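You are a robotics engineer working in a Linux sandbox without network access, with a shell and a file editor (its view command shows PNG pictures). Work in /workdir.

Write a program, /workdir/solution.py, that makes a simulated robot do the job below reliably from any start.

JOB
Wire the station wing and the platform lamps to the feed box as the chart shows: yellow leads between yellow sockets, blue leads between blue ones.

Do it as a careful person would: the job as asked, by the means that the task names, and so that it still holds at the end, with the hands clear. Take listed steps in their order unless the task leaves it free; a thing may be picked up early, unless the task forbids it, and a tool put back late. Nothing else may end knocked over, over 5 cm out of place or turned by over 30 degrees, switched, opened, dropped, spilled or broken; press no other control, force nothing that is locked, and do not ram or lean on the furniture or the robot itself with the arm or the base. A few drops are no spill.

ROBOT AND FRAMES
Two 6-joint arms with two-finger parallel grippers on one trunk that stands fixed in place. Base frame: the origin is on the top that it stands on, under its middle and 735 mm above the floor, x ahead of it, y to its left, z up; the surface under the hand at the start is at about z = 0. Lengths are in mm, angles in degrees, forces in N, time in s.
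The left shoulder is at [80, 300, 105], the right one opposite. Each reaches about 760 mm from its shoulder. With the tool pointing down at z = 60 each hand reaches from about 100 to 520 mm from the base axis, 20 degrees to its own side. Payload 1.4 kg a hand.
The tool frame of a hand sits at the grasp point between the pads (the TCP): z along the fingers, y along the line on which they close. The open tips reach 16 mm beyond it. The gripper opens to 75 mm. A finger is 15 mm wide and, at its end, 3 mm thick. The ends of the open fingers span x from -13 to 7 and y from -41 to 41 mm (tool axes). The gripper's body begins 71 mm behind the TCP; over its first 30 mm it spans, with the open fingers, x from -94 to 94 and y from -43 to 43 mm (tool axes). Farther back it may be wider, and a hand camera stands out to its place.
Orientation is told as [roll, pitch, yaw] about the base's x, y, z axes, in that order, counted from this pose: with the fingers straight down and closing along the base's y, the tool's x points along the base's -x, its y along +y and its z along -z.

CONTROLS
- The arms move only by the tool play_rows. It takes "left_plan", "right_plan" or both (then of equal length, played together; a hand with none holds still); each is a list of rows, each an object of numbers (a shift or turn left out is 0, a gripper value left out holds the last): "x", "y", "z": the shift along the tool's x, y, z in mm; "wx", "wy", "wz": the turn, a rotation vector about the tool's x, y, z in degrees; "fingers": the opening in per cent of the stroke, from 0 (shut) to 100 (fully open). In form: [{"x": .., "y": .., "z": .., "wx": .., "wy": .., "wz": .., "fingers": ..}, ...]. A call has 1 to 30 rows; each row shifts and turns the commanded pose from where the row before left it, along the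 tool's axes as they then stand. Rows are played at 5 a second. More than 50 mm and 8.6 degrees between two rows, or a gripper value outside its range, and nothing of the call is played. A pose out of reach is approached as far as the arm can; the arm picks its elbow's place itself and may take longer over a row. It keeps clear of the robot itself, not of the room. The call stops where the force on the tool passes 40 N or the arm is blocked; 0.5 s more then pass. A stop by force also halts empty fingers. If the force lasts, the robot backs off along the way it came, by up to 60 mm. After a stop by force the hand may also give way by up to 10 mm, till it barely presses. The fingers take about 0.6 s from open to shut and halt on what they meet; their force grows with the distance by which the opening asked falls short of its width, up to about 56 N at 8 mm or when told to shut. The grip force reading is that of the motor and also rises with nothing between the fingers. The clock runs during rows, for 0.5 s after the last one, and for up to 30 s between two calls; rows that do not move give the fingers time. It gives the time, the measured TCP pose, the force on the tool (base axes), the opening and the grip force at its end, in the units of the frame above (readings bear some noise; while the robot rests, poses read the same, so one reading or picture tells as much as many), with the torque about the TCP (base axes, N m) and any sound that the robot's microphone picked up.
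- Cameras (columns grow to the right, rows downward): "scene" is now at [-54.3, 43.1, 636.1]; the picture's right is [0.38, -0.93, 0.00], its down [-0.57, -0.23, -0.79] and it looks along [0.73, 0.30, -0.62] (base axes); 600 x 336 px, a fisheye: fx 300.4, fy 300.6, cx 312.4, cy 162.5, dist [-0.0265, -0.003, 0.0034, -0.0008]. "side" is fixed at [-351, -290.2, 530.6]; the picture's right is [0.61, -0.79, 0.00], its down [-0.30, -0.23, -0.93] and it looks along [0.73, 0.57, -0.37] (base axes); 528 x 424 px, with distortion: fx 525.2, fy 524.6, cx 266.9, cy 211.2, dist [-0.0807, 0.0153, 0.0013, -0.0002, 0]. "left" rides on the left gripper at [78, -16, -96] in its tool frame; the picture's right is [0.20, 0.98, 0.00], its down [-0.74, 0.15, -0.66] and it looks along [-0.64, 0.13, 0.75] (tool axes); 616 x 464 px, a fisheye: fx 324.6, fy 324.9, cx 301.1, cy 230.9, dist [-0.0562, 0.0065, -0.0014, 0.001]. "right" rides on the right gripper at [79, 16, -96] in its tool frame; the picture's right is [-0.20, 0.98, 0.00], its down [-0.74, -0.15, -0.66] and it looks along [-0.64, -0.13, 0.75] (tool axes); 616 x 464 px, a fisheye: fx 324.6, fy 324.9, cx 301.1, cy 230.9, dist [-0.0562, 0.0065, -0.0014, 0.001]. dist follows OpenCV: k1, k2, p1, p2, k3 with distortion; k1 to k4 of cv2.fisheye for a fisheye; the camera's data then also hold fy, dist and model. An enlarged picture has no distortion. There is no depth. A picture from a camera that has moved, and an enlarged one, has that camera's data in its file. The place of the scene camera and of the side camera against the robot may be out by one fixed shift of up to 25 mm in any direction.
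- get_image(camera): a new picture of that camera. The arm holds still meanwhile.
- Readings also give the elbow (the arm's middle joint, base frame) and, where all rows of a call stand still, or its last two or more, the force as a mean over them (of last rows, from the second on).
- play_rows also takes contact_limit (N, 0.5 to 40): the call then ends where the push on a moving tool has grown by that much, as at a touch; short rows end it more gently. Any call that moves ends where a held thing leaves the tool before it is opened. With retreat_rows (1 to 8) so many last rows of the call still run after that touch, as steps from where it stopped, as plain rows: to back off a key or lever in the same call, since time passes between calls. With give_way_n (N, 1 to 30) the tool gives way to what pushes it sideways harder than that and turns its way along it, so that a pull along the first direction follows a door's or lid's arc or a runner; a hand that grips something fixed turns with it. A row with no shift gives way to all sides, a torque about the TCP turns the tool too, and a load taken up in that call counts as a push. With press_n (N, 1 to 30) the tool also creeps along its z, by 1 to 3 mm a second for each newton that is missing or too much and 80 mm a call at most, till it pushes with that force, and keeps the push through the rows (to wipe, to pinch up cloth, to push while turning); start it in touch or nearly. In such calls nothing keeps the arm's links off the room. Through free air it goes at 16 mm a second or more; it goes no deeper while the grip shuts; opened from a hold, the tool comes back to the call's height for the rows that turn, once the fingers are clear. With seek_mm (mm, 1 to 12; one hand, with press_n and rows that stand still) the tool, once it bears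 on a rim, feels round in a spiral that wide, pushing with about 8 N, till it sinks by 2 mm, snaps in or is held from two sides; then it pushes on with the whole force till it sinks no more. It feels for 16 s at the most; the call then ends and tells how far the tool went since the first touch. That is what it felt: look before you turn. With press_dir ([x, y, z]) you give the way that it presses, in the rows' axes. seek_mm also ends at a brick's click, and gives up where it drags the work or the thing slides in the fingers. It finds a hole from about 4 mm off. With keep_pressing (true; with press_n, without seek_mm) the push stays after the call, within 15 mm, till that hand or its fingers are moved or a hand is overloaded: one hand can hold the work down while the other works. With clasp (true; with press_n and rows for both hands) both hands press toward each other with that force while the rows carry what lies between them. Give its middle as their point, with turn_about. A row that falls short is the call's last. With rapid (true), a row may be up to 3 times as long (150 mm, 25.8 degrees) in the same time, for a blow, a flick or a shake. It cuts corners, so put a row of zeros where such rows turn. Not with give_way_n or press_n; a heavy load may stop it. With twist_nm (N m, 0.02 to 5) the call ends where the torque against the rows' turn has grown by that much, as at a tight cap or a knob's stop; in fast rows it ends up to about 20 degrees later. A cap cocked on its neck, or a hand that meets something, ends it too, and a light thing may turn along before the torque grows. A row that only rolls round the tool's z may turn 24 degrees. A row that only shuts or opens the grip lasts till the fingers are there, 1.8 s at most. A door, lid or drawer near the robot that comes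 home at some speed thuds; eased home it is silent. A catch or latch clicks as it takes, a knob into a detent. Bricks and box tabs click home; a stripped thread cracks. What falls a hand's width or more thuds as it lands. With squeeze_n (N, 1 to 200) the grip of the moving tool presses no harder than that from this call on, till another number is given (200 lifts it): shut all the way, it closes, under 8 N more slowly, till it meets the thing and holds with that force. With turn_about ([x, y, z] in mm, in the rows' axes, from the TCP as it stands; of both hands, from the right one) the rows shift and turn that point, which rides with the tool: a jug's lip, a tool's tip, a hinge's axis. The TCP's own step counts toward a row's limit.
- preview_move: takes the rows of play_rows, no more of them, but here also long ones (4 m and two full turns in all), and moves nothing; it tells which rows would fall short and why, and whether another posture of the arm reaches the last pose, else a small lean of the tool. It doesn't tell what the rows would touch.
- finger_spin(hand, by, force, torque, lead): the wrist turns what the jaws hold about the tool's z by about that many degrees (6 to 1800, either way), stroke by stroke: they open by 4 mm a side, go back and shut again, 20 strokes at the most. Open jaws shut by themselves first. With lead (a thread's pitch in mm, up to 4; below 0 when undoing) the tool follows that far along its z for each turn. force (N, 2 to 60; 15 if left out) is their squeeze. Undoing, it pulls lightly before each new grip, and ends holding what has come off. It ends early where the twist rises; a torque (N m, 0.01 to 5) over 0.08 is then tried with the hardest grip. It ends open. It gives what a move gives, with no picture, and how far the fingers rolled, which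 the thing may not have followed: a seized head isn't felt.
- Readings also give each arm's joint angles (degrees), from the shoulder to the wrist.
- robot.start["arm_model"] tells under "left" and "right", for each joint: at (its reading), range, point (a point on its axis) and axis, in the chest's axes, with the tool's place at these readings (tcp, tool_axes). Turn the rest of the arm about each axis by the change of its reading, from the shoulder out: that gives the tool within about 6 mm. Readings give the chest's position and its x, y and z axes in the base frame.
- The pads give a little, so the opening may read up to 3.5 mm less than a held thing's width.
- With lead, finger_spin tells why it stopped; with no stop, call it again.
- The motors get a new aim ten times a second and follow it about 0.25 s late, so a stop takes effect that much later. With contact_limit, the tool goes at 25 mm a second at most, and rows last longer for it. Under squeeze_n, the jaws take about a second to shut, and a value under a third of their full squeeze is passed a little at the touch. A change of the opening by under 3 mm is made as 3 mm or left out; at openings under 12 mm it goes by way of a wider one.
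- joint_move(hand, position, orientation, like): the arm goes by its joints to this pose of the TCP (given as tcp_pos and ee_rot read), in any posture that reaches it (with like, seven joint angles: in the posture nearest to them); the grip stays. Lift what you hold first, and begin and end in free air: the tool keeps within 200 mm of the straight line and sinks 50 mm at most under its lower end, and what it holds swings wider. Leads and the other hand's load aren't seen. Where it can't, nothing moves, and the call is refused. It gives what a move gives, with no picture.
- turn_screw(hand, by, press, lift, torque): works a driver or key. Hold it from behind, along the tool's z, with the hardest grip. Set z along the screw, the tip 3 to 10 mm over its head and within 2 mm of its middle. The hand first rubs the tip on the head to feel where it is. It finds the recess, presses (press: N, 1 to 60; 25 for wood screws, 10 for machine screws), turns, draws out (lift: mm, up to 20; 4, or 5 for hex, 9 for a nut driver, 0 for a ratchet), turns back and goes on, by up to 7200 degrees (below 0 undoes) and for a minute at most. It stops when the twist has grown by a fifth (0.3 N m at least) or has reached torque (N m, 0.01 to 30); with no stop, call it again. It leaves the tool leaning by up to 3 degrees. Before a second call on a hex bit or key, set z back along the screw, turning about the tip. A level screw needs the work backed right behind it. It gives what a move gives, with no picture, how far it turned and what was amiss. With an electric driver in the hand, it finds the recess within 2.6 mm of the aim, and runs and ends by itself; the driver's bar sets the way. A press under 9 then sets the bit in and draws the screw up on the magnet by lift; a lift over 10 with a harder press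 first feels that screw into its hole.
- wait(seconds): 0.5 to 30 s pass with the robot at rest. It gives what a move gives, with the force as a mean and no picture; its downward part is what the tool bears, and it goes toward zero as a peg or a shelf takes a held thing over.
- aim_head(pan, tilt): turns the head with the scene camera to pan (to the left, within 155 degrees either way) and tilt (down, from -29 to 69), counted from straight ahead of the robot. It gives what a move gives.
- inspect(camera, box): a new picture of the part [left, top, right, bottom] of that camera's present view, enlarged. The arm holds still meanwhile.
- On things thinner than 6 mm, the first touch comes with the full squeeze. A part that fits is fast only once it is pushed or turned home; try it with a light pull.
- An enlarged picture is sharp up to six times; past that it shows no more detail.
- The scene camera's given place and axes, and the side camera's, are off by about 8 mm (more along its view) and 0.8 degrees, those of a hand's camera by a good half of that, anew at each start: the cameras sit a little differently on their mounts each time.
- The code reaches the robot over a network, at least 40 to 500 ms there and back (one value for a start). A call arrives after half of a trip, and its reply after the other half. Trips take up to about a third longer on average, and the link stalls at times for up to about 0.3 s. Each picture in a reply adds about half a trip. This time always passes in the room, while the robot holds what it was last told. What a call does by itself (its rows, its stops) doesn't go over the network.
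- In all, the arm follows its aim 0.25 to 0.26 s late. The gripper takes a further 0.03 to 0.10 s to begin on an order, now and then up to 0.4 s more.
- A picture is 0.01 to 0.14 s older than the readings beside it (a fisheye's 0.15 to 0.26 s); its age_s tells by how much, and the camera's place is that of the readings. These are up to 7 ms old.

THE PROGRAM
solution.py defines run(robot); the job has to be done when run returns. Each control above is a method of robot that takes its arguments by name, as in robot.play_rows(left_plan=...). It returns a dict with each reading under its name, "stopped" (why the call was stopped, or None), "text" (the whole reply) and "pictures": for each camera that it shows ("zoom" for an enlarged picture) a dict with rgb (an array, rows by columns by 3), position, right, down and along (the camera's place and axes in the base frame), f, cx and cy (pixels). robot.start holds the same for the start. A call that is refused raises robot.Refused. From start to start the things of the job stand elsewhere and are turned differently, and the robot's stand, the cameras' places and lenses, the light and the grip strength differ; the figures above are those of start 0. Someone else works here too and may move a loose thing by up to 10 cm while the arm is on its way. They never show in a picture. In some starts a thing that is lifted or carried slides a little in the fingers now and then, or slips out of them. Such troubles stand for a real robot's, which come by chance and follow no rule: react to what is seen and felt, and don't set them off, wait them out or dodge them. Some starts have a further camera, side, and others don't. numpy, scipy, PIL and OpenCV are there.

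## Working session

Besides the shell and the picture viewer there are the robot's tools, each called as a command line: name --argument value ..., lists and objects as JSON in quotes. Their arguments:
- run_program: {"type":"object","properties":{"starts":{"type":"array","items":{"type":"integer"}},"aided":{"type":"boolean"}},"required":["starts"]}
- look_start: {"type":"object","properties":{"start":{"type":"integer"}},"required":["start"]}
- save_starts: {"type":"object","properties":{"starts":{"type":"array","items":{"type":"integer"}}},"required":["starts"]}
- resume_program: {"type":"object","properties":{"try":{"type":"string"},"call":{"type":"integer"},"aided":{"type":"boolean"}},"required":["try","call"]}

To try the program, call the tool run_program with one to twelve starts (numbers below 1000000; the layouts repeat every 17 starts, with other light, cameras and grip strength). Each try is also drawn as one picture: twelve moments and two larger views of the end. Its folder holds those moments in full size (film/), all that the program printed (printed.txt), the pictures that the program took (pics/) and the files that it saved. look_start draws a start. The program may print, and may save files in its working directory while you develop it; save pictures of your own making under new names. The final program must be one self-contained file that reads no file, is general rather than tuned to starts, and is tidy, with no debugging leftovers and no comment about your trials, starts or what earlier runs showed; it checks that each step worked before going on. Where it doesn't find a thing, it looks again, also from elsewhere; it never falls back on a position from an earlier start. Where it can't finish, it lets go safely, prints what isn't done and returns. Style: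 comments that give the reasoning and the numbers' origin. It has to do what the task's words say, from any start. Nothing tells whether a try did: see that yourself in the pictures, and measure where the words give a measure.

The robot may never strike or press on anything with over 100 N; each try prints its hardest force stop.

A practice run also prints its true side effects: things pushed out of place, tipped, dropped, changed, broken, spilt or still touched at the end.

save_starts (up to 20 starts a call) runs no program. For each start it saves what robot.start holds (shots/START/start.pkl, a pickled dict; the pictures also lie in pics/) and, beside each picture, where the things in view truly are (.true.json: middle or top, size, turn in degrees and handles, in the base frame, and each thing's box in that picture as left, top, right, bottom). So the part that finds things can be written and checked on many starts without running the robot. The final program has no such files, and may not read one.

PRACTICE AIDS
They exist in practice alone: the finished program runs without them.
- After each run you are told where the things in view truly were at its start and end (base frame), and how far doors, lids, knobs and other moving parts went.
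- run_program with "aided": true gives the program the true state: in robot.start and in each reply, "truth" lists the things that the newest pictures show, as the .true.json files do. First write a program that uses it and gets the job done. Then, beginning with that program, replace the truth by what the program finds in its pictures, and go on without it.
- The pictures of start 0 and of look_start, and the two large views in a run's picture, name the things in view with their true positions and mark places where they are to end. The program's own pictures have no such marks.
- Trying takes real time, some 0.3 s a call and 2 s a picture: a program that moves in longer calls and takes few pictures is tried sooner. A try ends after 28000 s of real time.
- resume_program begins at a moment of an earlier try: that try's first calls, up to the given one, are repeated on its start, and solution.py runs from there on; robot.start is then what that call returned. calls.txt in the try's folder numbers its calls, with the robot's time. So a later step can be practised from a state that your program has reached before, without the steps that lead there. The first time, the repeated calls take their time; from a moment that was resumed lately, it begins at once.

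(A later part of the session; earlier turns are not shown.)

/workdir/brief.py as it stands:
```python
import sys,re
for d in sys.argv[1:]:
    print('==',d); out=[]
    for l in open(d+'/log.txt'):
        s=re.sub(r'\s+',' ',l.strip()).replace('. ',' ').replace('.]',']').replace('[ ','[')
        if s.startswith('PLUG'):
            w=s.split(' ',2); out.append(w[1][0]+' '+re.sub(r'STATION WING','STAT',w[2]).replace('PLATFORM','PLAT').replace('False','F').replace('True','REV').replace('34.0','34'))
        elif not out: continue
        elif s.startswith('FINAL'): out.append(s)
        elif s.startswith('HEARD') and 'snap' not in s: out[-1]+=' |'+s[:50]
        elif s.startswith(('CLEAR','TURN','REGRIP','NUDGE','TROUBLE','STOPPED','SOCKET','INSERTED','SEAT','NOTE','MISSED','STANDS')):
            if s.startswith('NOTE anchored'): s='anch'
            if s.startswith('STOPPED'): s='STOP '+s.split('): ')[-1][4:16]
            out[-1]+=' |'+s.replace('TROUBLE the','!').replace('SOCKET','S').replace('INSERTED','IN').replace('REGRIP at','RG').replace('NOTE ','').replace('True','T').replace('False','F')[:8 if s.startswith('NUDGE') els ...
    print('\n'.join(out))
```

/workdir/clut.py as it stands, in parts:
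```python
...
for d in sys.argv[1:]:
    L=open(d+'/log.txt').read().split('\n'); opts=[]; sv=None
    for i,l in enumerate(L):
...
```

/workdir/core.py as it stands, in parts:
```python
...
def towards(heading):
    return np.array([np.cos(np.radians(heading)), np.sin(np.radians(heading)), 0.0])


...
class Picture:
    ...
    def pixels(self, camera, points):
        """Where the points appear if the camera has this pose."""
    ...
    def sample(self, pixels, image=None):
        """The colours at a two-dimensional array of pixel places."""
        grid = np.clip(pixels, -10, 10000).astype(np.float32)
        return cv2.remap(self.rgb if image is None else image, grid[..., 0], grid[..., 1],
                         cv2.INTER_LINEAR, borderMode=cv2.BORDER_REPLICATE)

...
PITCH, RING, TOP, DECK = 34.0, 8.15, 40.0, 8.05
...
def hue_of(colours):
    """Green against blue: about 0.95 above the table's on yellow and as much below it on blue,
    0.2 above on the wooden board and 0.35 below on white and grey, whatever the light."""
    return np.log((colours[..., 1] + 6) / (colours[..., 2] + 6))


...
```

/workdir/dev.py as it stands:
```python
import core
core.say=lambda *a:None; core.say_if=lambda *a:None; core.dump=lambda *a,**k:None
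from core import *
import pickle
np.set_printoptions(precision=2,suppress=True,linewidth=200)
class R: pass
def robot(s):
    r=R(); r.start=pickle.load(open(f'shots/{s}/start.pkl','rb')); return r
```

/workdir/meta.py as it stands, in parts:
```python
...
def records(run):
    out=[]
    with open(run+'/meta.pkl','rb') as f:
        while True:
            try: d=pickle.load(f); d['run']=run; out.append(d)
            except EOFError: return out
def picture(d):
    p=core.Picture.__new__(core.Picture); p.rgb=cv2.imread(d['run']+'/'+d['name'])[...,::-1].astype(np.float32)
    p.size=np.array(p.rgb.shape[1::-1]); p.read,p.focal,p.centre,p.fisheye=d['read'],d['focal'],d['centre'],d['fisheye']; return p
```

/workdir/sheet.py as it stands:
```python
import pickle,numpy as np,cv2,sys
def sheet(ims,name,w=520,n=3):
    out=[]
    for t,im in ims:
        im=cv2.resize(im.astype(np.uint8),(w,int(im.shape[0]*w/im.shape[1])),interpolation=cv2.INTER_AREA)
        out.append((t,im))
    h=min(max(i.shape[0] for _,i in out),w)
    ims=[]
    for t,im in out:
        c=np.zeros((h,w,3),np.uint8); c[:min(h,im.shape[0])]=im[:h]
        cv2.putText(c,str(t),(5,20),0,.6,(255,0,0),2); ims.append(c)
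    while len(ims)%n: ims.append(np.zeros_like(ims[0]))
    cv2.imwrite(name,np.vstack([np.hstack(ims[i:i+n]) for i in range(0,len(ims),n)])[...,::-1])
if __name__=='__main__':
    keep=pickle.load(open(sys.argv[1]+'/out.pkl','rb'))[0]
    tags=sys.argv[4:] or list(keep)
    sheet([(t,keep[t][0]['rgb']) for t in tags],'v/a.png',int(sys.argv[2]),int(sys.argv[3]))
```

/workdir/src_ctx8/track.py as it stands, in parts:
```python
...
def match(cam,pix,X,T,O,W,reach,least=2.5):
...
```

View /workdir/v/a.png

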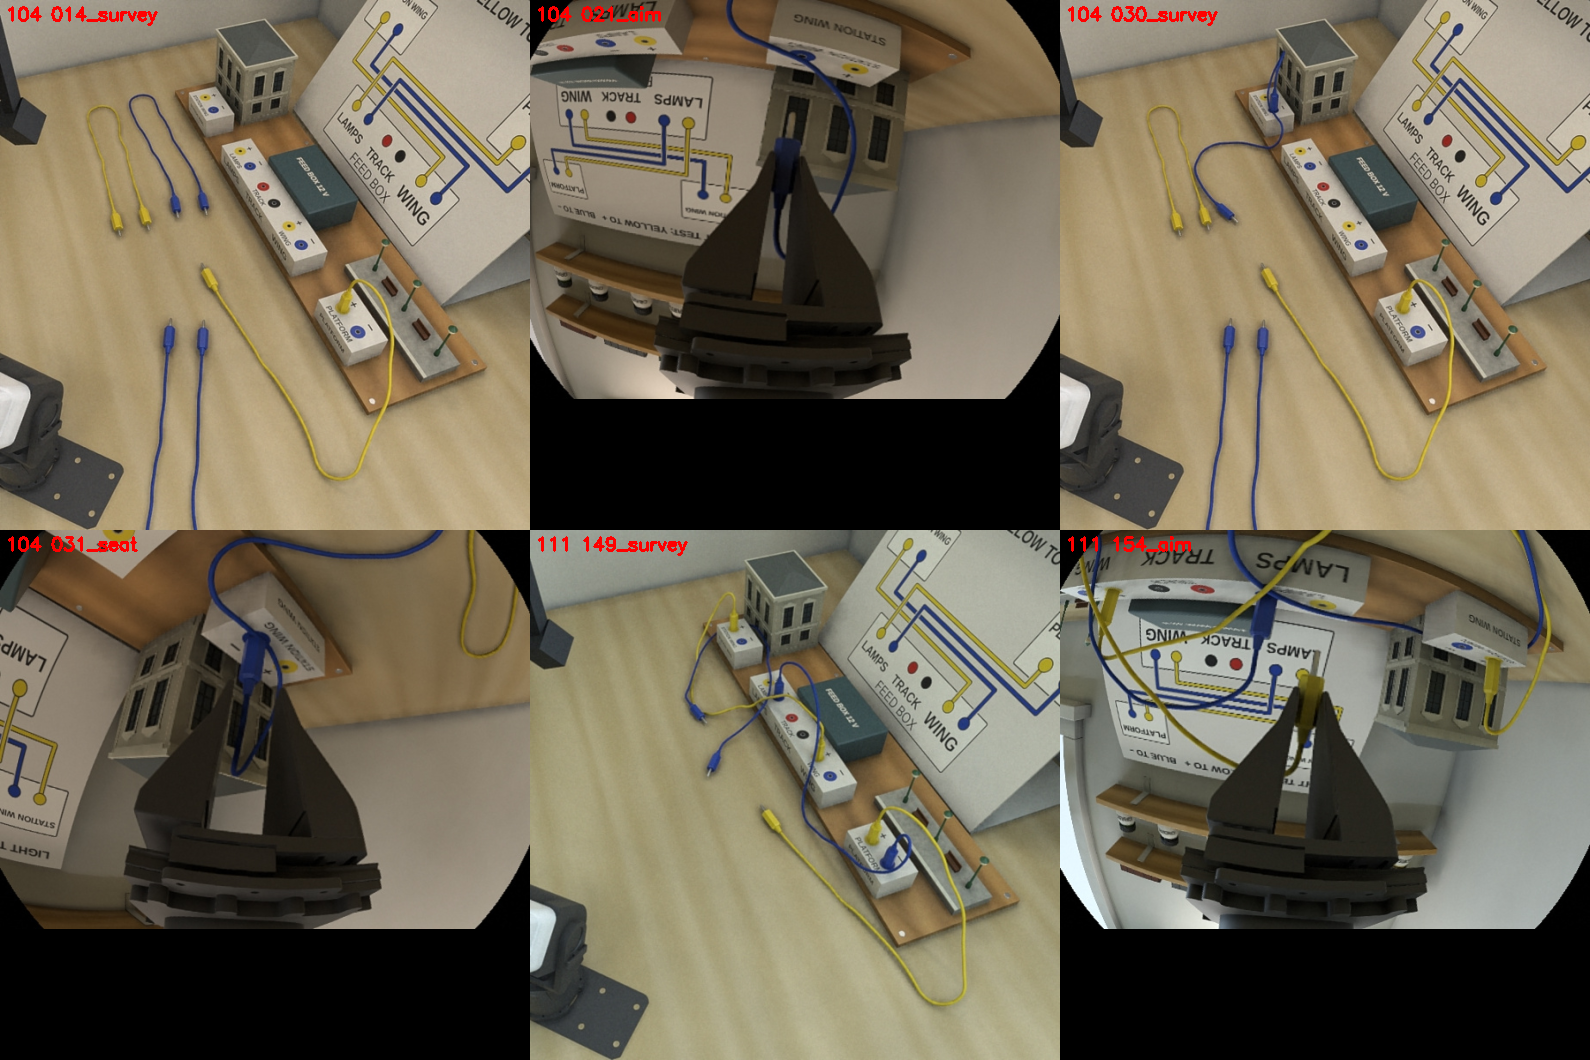

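```bash
cd /workdir && cat src/p1_geometry.py | sed -n 60,136p; sed -n 1,60p src/p2_board.py; cat hv.py | head -30
```

```text
def difference(a, b):
    """What nudges pose b onto pose a."""
    return np.r_[turn_of(a[:3, :3] @ b[:3, :3].T), a[:3, 3] - b[:3, 3]]


def heading_of(v):
    return np.degrees(np.arctan2(v[1], v[0]))


def towards(heading):
    return np.array([np.cos(np.radians(heading)), np.sin(np.radians(heading)), 0.0])


def wrapped(angle):
    return (angle + 180) % 360 - 180


def jacobian(function, x, step=1e-3):
    value = function(x)
    return value, np.stack([(function(x + d * step) - value) / step for d in np.eye(len(x))], -1)


class Picture:
    """A picture with its lens. `read` is the camera's pose as the robot reports it."""

    def __init__(self, data):
        self.rgb = data["rgb"].astype(np.float32)
        self.size = np.array(self.rgb.shape[1::-1])
        u, _, v = np.linalg.svd(np.array([data["right"], data["down"], data["along"]], float).T)
        self.read = pose(u @ v, data["position"])
        self.focal = np.array([data["f"], data.get("fy", data["f"])])
        self.centre = np.array([data["cx"], data["cy"]])
        self.fisheye = data["dist"] if data.get("model") == "fisheye" else None

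    def _stretch(self, angle):
        k, a2 = self.fisheye, angle * angle
        return 1 + a2 * (k[0] + a2 * (k[1] + a2 * (k[2] + a2 * k[3])))

    def pixels(self, camera, points):
        """Where the points appear if the camera has this pose."""
        p = (np.asarray(points, float) - camera[:3, 3]) @ camera[:3, :3]
        if self.fisheye is None:
            scale = 1 / np.maximum(p[..., 2], 1e-3)
        else:
            radius = np.hypot(p[..., 0], p[..., 1]) + 1e-9
            angle = np.arctan2(radius, p[..., 2])
            scale = angle * self._stretch(angle) / radius
        return p[..., :2] * scale[..., None] * self.focal + self.centre

    def rays(self, camera, pixels):
        p = (np.asarray(pixels, float) - self.centre) / self.focal
        if self.fisheye is None:
            local = unit(np.concatenate([p, np.ones_like(p[..., :1])], -1))
        else:
            angle = bent = np.linalg.norm(p, axis=-1, keepdims=True)
            for _ in range(8):
                angle = bent / self._stretch(angle)
            local = np.concatenate([unit(p) * np.sin(angle), np.cos(angle)], -1)
        return local @ camera[:3, :3].T

    def shows(self, pixels, border=3):
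        return ((pixels > border) & (pixels < self.size - 1 - border)).all(-1)

    def sample(self, pixels, image=None):
        """The colours at a two-dimensional array of pixel places."""
        grid = np.clip(pixels, -10, 10000).astype(np.float32)
        return cv2.remap(self.rgb if image is None else image, grid[..., 0], grid[..., 1],
                         cv2.INTER_LINEAR, borderMode=cv2.BORDER_REPLICATE)

    def box(self, camera, points, least=50):
        """The part of this picture around the points, as `inspect` wants it."""
        p = self.pixels(camera, points).reshape(-1, 2)
        half = np.minimum(np.maximum((p.max(0) - p.min(0)) / 2, least), self.size / 2)
        middle = np.clip((p.max(0) + p.min(0)) / 2, half, self.size - half)
        return [int(v) for v in np.r_[middle - half, middle + half]]


# ---------------------------------------------------------------- the board
# All work is planned in the board's frame: x to the board's back, y to its left, z up,
# the origin on the table under the middle of the feed box's socket strip.
# The sizes were measured on enlarged pictures of the board.

PITCH, RING, TOP, DECK = 34.0, 8.15, 40.0, 8.05
FRONT, BACK, EDGE, END = -20.1, 26.1, -24.1, 309.0
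STRIP, SMALL = 116.0, 38.05
PAIRS = {"STATION WING": 214.8, "LAMPS": 77.95, "TRACK": 0.0, "WING": -77.95, "PLATFORM": -214.8}
RED, GREEN, BLUE = np.eye(3)


def socket_place(pair, colour):
    """In each pair the yellow (+) socket is the left one."""
    return np.array([0, PAIRS[pair] + (PITCH if colour == "yellow" else -PITCH) / 2, TOP])


def socket_boxes():
    return [((FRONT, PAIRS[pair] - half, DECK), (BACK, PAIRS[pair] + half, TOP))
            for pair, half in (("STATION WING", SMALL), ("TRACK", STRIP), ("PLATFORM", SMALL))]


SOLIDS = np.array(socket_boxes() + [
    ((28, -59, 8), (101, 59, 50)),       # the feed box's case
    ((43, 182, 8), (123, 291, 110)),     # the station
    ((48, -299, 8), (105, -129, 19)),    # the platform
])
BOARD = np.concatenate([SOLIDS, [((EDGE, -END, 0), (135, END, DECK))]])
LEVELS = (0, DECK, 19, TOP, 50)  # the tops that a plug could come to lie on
LAMPS = ((70, -290, 0), (88, -140, 75))
BACKDROP = ((135, -330, 0), (400, 330, 290))  # the chart leans behind the board


def height_under(points, blocks, margin=0):
    """The top of the highest block within `margin` of each point; the table is at 0."""
    p = np.asarray(points)[..., None, :2]
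    over = ((p > blocks[:, 0, :2] - margin) & (p < blocks[:, 1, :2] + margin)).all(-1)
    return (over * blocks[:, 1, 2]).max(-1)


class Edges:
    """Points on a thing's edges, each with the edge's direction, the direction that leads
    out of the thing, and the mix of colour channels that rises on the way out.
    A crease has no way out (0, 0, 0): there the mix may rise or fall."""

    def __init__(self, rows):
        self.points, self.along, self.out, self.mix = np.array(rows, float).reshape(-1, 4, 3).transpose(1, 0, 2)

    def part(self, keep):
        return Edges(np.stack([self.points, self.along, self.out, self.mix], 1)[keep])

    def in_picture(self, picture, camera):
        """The edge points' pixels and the outward normals there."""
        at = picture.pixels(camera, self.points)
        along = picture.pixels(camera, self.points + 0.05 * self.along) - at
        normal = unit(along[:, ::-1] * [-1, 1])
        out = picture.pixels(camera, self.points + 0.05 * self.out) - at
        return at, normal * np.where((out * normal).sum(1) < 0, -1, 1)[:, None]
# hv.py RUN:id,id ... held fits drawn, cropped
import sys
from dev import *
import meta
from sheet import sheet
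ims=[]
for a in sys.argv[3:]:
    run,ids=a.split(':'); recs={int(r['name'][1:4]):r for r in meta.records('runs/'+run)}
    for i in map(int,ids.split(',')):
        r=recs[i]; p=meta.picture(r); cam=r['camera']; im=np.ascontiguousarray(p.rgb.clip(0,255)**0.7*5.2).clip(0,255).astype(np.uint8)
        fit=r['fit']
        if fit is not None:
            e=plug_edges(apply(inverse(fit),cam[:3,3]),r['colour'])
            for x,y in p.pixels(cam,apply(fit,e.points)): cv2.circle(im,(int(x),int(y)),1,(255,0,0),-1)
        ref=hold() if r['tag']=='held' else fit
        px=p.pixels(cam,apply(ref,[(16,0,0),(-36,0,0)])); c=px.mean(0); h=np.linalg.norm(px[0]-px[1])*0.6
        M=np.array([[250/h,0,250-c[0]*250/h],[0,250/h,250-c[1]*250/h]])
        ims.append((f"{run[4:]} {i} {r['share']:.2f}",cv2.warpAffine(im,M,(500,500))))
sheet(ims,'v/a.png',int(sys.argv[1]),int(sys.argv[2]))
```

```bash
cd /workdir && cat meta.py; cat > cross.py <<'EOF'
import sys,glob,re
from dev import *
import meta
from sheet import sheet
res=[]
for d in sorted(glob.glob('runs/02[2-4]_start*')):
    L=open(d+'/log.txt').read().split('\n'); recs={int(r['name'][1:4]):r for r in meta.records(d)}
    y=None
    for i,l in enumerate(L):
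        m=re.match(r'\s+SOCKET (\S+)',l)
        if m: y=float(m.group(1)); first=True
        m=re.match(r'\s+# (\d+) aim',l)
        if m and first:
            first=False
            r=recs[int(m.group(1))]; p=meta.picture(r); cam=r['camera']; s=np.array([0,y,TOP])
            pts=np.array([[s+k*towards(a)*(1.25,1,0) for a in range(0,360,6)] for k in (10,11,12,13)])
            hue=hue_of(p.sample(p.pixels(cam,pts))); hue=hue-np.median(hue)
            sc=[np.clip((v*hue-0.45)/0.3,0,1).min(0).sum() for v in (1,-1)]
            out=next((k.strip() for k in L[i:] if re.match(r'\s*(INSERTED|TROUBLE)',k)),'')
            g=np.stack(np.meshgrid(np.linspace(30,-30,240),np.linspace(30,-30,240)),-1)[...,::-1]
            im=p.sample(p.pixels(cam,s+np.concatenate([g,np.zeros((240,240,1))],-1))).clip(0,255).astype(np.uint8)
            res.append((max(sc),np.round(sc,1),d[5:].replace('_start',':'),int(m.group(1)),y,out,im))
res.sort(key=lambda r:-r[0]); print(len(res))
for r in res[:24]: print(*r[1:6])
sheet([(f'{r[2]} {r[3]} {r[0]:.1f}',r[6]) for r in res[:24]],'v/a.png',240,6)
EOF
python3 cross.py
```

```text
import pickle,cv2,numpy as np,core
def records(run):
    out=[]
    with open(run+'/meta.pkl','rb') as f:
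        while True:
            try: d=pickle.load(f); d['run']=run; out.append(d)
            except EOFError: return out
def picture(d):
    p=core.Picture.__new__(core.Picture); p.rgb=cv2.imread(d['run']+'/'+d['name'])[...,::-1].astype(np.float32)
    p.size=np.array(p.rgb.shape[1::-1]); p.read,p.focal,p.centre,p.fisheye=d['read'],d['focal'],d['centre'],d['fisheye']; return p
229
[13.6  1.8] 023:100 56 -231.8 INSERTED True 13.9 374.0
[8.2 0.8] 023:86 75 -231.8 INSERTED True 14.0 544.0
[7.3 1.2] 023:94 133 60.95 INSERTED True 13.7 792.0
[0.7 6.3] 022:77 168 60.95 INSERTED True 940.4
[0.1 6. ] 024:104 124 60.95 INSERTED True 13.8 655.5
[5.6 0. ] 024:117 37 -231.8 INSERTED True 13.6 316.4
[0.  5.1] 022:81 8 -231.8 INSERTED True 120.2
[2.  4.9] 022:53 98 60.95 INSERTED True 601.5
[0.  4.4] 023:100 76 231.8 INSERTED True 13.5 506.8
[4.4 0. ] 022:67 110 -60.95 INSERTED True 650.0
[4.3 2.6] 023:101 90 -60.95 INSERTED True 13.7 595.1
[0. 4.] 024:104 21 197.8 INSERTED True 12.9 170.1
[0.  3.7] 024:109 79 -60.95 INSERTED True 13.7 533.3
[2.8 0. ] 023:101 47 231.8 INSERTED True 13.8 343.9
[2.7 0. ] 022:81 104 60.95 INSERTED True 700.9
[0.5 2.5] 023:100 153 60.95 INSERTED True 14.6 957.9
[0.  2.2] 024:120 247 60.95 INSERTED True 13.7 1967.2
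[0.  2.1] 023:96 99 60.95 INSERTED True 13.9 549.3
[0.  2.1] 024:120 103 197.8 INSERTED False 7.6 927.0
[0.  1.9] 023:98 116 60.95 INSERTED True 13.7 747.4
[0.  1.8] 024:108 99 60.95 INSERTED True 13.2 781.4
[0. 1.] 022:62 119 60.95 INSERTED True 716.2
[0.  0.8] 024:117 146 60.95 INSERTED True 13.7 1086.0
[0.  0.3] 024:117 180 -60.95 TROUBLE the plug has slid in the fingers
```

View /workdir/v/a.png

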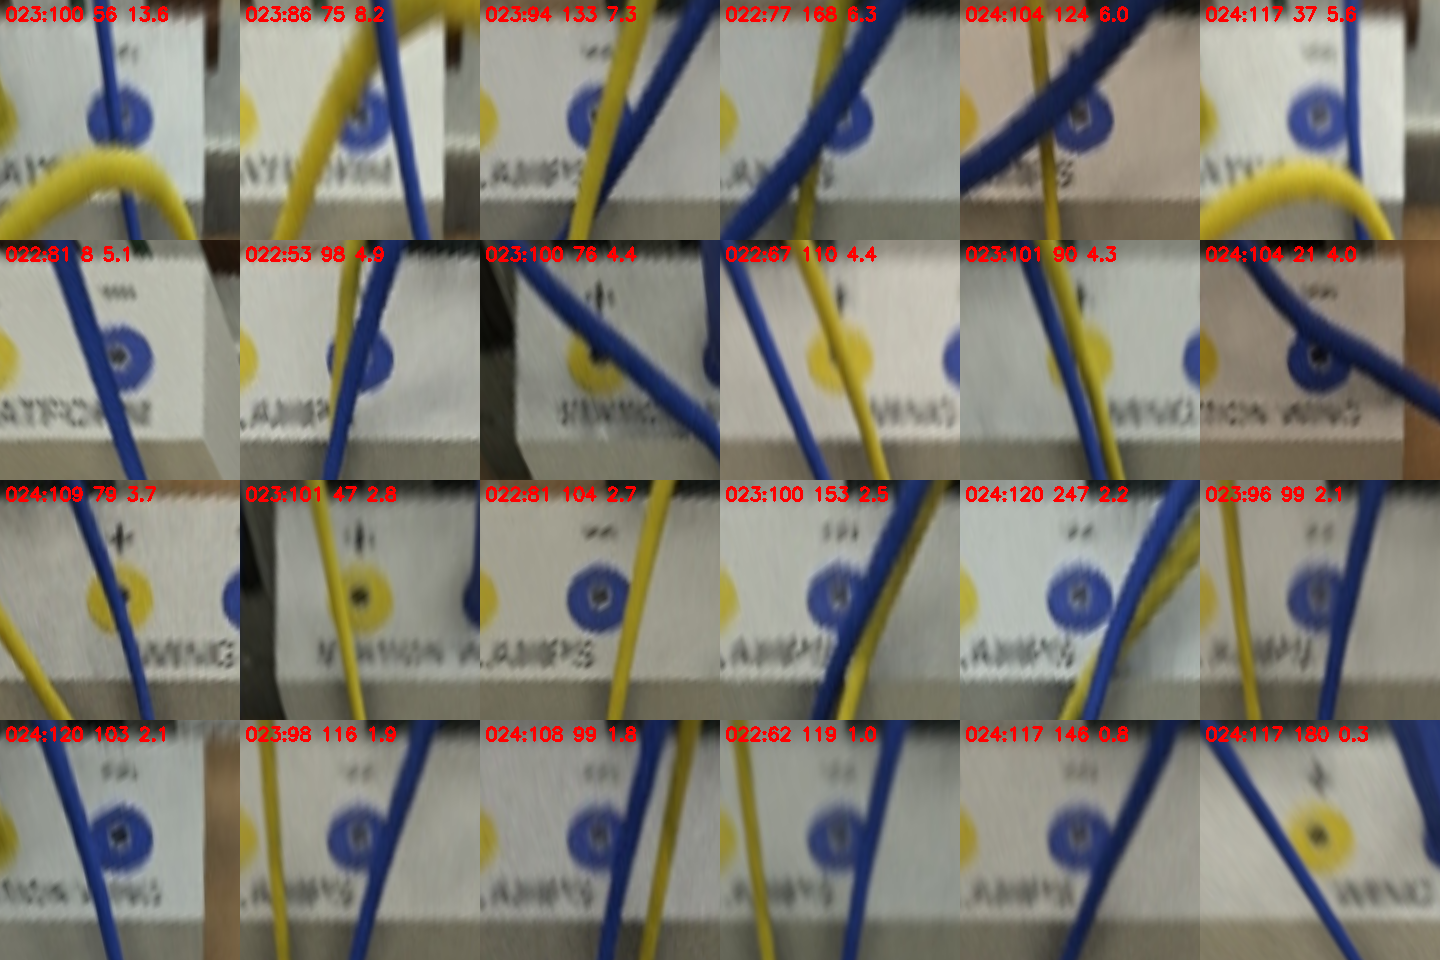

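```bash
cd /workdir && python3 brief.py runs/022_start53 runs/02[01]_start19 runs/02[01]_start36 2>/dev/null | cut -c1-130; for d in runs/02[34]_start*; do python3 brief.py $d | grep -E "^. (STAT|PLAT)" | grep -E "RG|TURN" | sed -E 's/ \(.*\|(RG|TURN to)/ \1/' | cut -c1-52 | head -5 | tr '\n' ';' | sed "s/^/$(( ${d##*start} % 17 )) /"; echo; done | sort -n | cut -c1-260
```

```text
== runs/022_start53
y PLAT [-70 -81 6] 88 (34, F, 0) 8.8 26.5 |S -197.8 -25 |IN T 111.0
b STAT [-74 51 6] -102 (5, F, 0) 14.5 116.9 |RG [-70 -80 6] -82 |S 197.8 0 |IN T 192.0
b PLAT [-158 -160 6] 66 (15, F, 0) 18.5 197.7 |RG [-150 -120 6] 86 |S -231.8 25 |IN T 275.7
y STAT [-160 53 6] -96 (15, F, 0) 18.3 281.4 |RG [-150 -20 6] -86 |S 231.8 5 |IN T 355.0
y WING [-197 57 6] -128 (15, F, 0) 20.0 360.9 |RG [-250 100 6] -178 |S -60.95 40 |IN T 431.4
b WING [-114 55 6] -105 (15, F, 0) 20.0 437.0 |RG [-70 20 6] -65 |S -94.95 40 |IN T 523.0
b LAMPS [-194 -138 5] 112 (34, F, 0) 20.0 528.5 |S 60.95 0 |IN T 601.5
y LAMPS [-110 -80 5] 93 (34, F, 0) 20.0 606.8 |S 94.95 0 |IN T 665.0
FINAL
== runs/02[01]_start19
1 y PLAT [-42 -74 5] 119 TURN to [-110 0 6] 119;y PLAT [-109 0 5] 118 RG [-130 40 6] 108 |! plug doe;y STAT [-142 131 6] -88 RG [-190 40 6] -68 |S 231.8 ;b STAT [-56 33 6] -116 RG [-170 -20 6] -86 |S 197.8 ;y PLAT [-123 20 5] 128 RG [-170 20 6] 128 |S -197.8 ;
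1 y PLAT [-43 -74 6] 119 TURN to [-110 0 6] 129;y PLAT [-111 2 5] 130 RG [-170 20 6] 130 |S -197.8 0;y STAT [-142 131 6] -88 RG [-90 100 6] -48 |! plug d;y STAT [-97 102 5] -65 RG [-110 0 6] -65 |S 231.8 5 ;b STAT [-61 37 6] -119 RG [-130 -40 6] -79 |! plug d;
1 y PLAT [-43 -74 6] 119 TURN to [-110 0 6] 129;y PLAT [-111 5 5] 130 RG [-170 20 6] 130 |S -197.8 0;b STAT [-53 35 6] -116 RG [-230 -20 6] -96 |S 197.8 ;y STAT [-146 130 6] -67 RG [-190 60 6] -57 |S 231.8 ;y PLAT [-157 -2 5] 146 RG [-190 0 6] 146 |S -197.8 0;
2 b STAT [-74 51 6] -102 RG [-170 -100 6] -102 |S 197.;b PLAT [-158 -160 6] 66 RG [-150 -120 6] 86 |S -231.;y STAT [-161 53 6] -96 RG [-210 -40 6] -96 |S 231.8 ;
4 b STAT [-57 39 6] -128 RG [-130 20 6] -108 |! plug d;y PLAT [-52 -64 5] 110 RG [-130 -60 6] 110 |S -197.8;y STAT [-146 122 6] -96 RG [-150 80 6] -96 |S 231.8 ;
4 b STAT [-57 39 6] -128 RG [-130 20 6] -108 |! plug d;y PLAT [-56 -63 5] 109 RG [-130 -60 6] 109 |S -197.8;b STAT [-132 19 6] -120 RG [-130 -20 6] -90 |! plug ;y STAT [-146 122 6] -95 RG [-230 100 6] -95 |S 231.8;b STAT [-133 -15 6] -118 RG [-90 -40 6] -68 |!
4 b STAT [-57 39 6] -128 RG [-130 20 6] -108 |S 197.8 ;y PLAT [-56 -63 5] 109 RG [-130 -60 6] 109 |S -197.8;b STAT [-134 18 6] -130 RG [-130 -20 6] -90 |! plug ;y STAT [-147 122 6] -94 RG [-230 100 6] -94 |S 231.8;b STAT [-132 -19 6] -120 RG [-130 -60 6] -100 
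6 y PLAT [-47 -128 5] 110 RG [-130 -20 6] 110 |S -197.;b STAT [-67 20 6] -79 RG [-150 -60 6] -79 |S 197.8 0;y STAT [-163 90 6] -123 RG [-150 -20 6] -73 |! plug ;y STAT [-152 -19 6] -106 RG [-170 -60 6] -96 |S 231.;
7 y PLAT [-75 -14 5] 117 RG [-190 -120 6] -163 |S -197;b STAT [-85 86 5] -103 RG [-90 60 6] -93 |S 197.8 0 ;
7 y PLAT [-76 -15 5] 117 RG [-190 -120 6] -163 |S -197;b STAT [-85 86 5] -103 RG [-90 60 6] -93 |S 197.8 0 ;
9 y PLAT [-49 -114 5] 91 RG [-130 -120 6] 91 |S -197.8;b PLAT [-187 -54 5] 87 RG [-150 -60 6] 87 |S -231.8 ;y STAT [-184 38 5] -112 RG [-150 0 6] -72 |S 231.8 0;b STAT [-55 108 6] -104 RG [-110 40 6] -64 |! plug d;b STAT [-117 42 6] -87 RG [-130 40 6] -67 |! p
9 y PLAT [-52 -114 5] 90 RG [-130 -120 6] 90 |S -197.8;b STAT [-54 107 6] -103 RG [-90 40 6] -63 |! plug do;b STAT [-92 42 6] -84 RG [-90 20 6] -64 |! plug does;b PLAT [-187 -54 5] 87 RG [-150 -60 6] 87 |S -231.8 ;y STAT [-185 38 6] -113 RG [-170 0 6] -83 |S 2
11 y PLAT [-52 -118 6] 60 TURN to [-170 -100 6] 100;b STAT [-106 21 6] -95 RG [-90 -20 6] -75 |S 197.8 0;y STAT [-129 133 6] -79 RG [-190 60 6] -59 |S 231.8 ;b PLAT [-202 0 5] 84 TURN to [-170 -40 6] 104;
11 y PLAT [-52 -118 6] 60 TURN to [-70 -220 6] 60;b STAT [-106 22 6] -95 RG [-70 0 6] -65 |S 197.8 0 |;y STAT [-129 134 6] -79 RG [-70 100 6] -49 |S 231.8 ;b PLAT [-202 1 5] 84 TURN to [-170 -40 6] 104;
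12 b STAT [-78 115 6] -95 RG [-150 120 6] -85 |S 197.8 ;
13 b PLAT [-57 46 5] 116 RG [-150 40 6] 126 |S -231.8 0;b STAT [-76 144 5] -53 RG [-110 -20 6] -53 |S 197.8 ;y PLAT [-60 -98 5] 123 RG [-170 -20 6] 123 |! plug d;y STAT [-180 107 6] -67 RG [-150 80 6] -57 |S 231.8 ;
13 b PLAT [-57 46 5] 116 RG [-150 40 6] 126 |S -231.8 0;b STAT [-76 144 6] -53 RG [-110 -20 6] -53 |S 197.8 ;y PLAT [-67 -99 5] 130 RG [-190 -80 6] 130 |S -197.8;y STAT [-180 108 6] -67 RG [-150 80 6] -57 |S 231.8 ;
15 b STAT [-55 117 6] -110 RG [-210 -60 6] -90 |S 197.8;y PLAT [-111 20 5] 109 RG [-190 -20 6] 109 |S -197.8;b PLAT [-48 -51 5] 91 RG [-170 -120 6] 91 |S -231.8 ;y STAT [-158 90 6] -96 RG [-90 0 6] -56 |! plug is n;
15 y PLAT [-111 20 5] 109 RG [-190 -20 6] 109 |S -197.8;b PLAT [-50 -51 5] 92 RG [-170 -100 6] 92 |S -231.8 ;y STAT [-159 90 6] -96 RG [-90 0 6] -66 |S 231.8 10 ;b STAT [-46 113 6] -57 RG [-90 40 6] -57 |S 197.8 0 ;
16 y PLAT [-73 -134 5] 78 RG [-130 -60 6] 58 |S -197.8 ;
```

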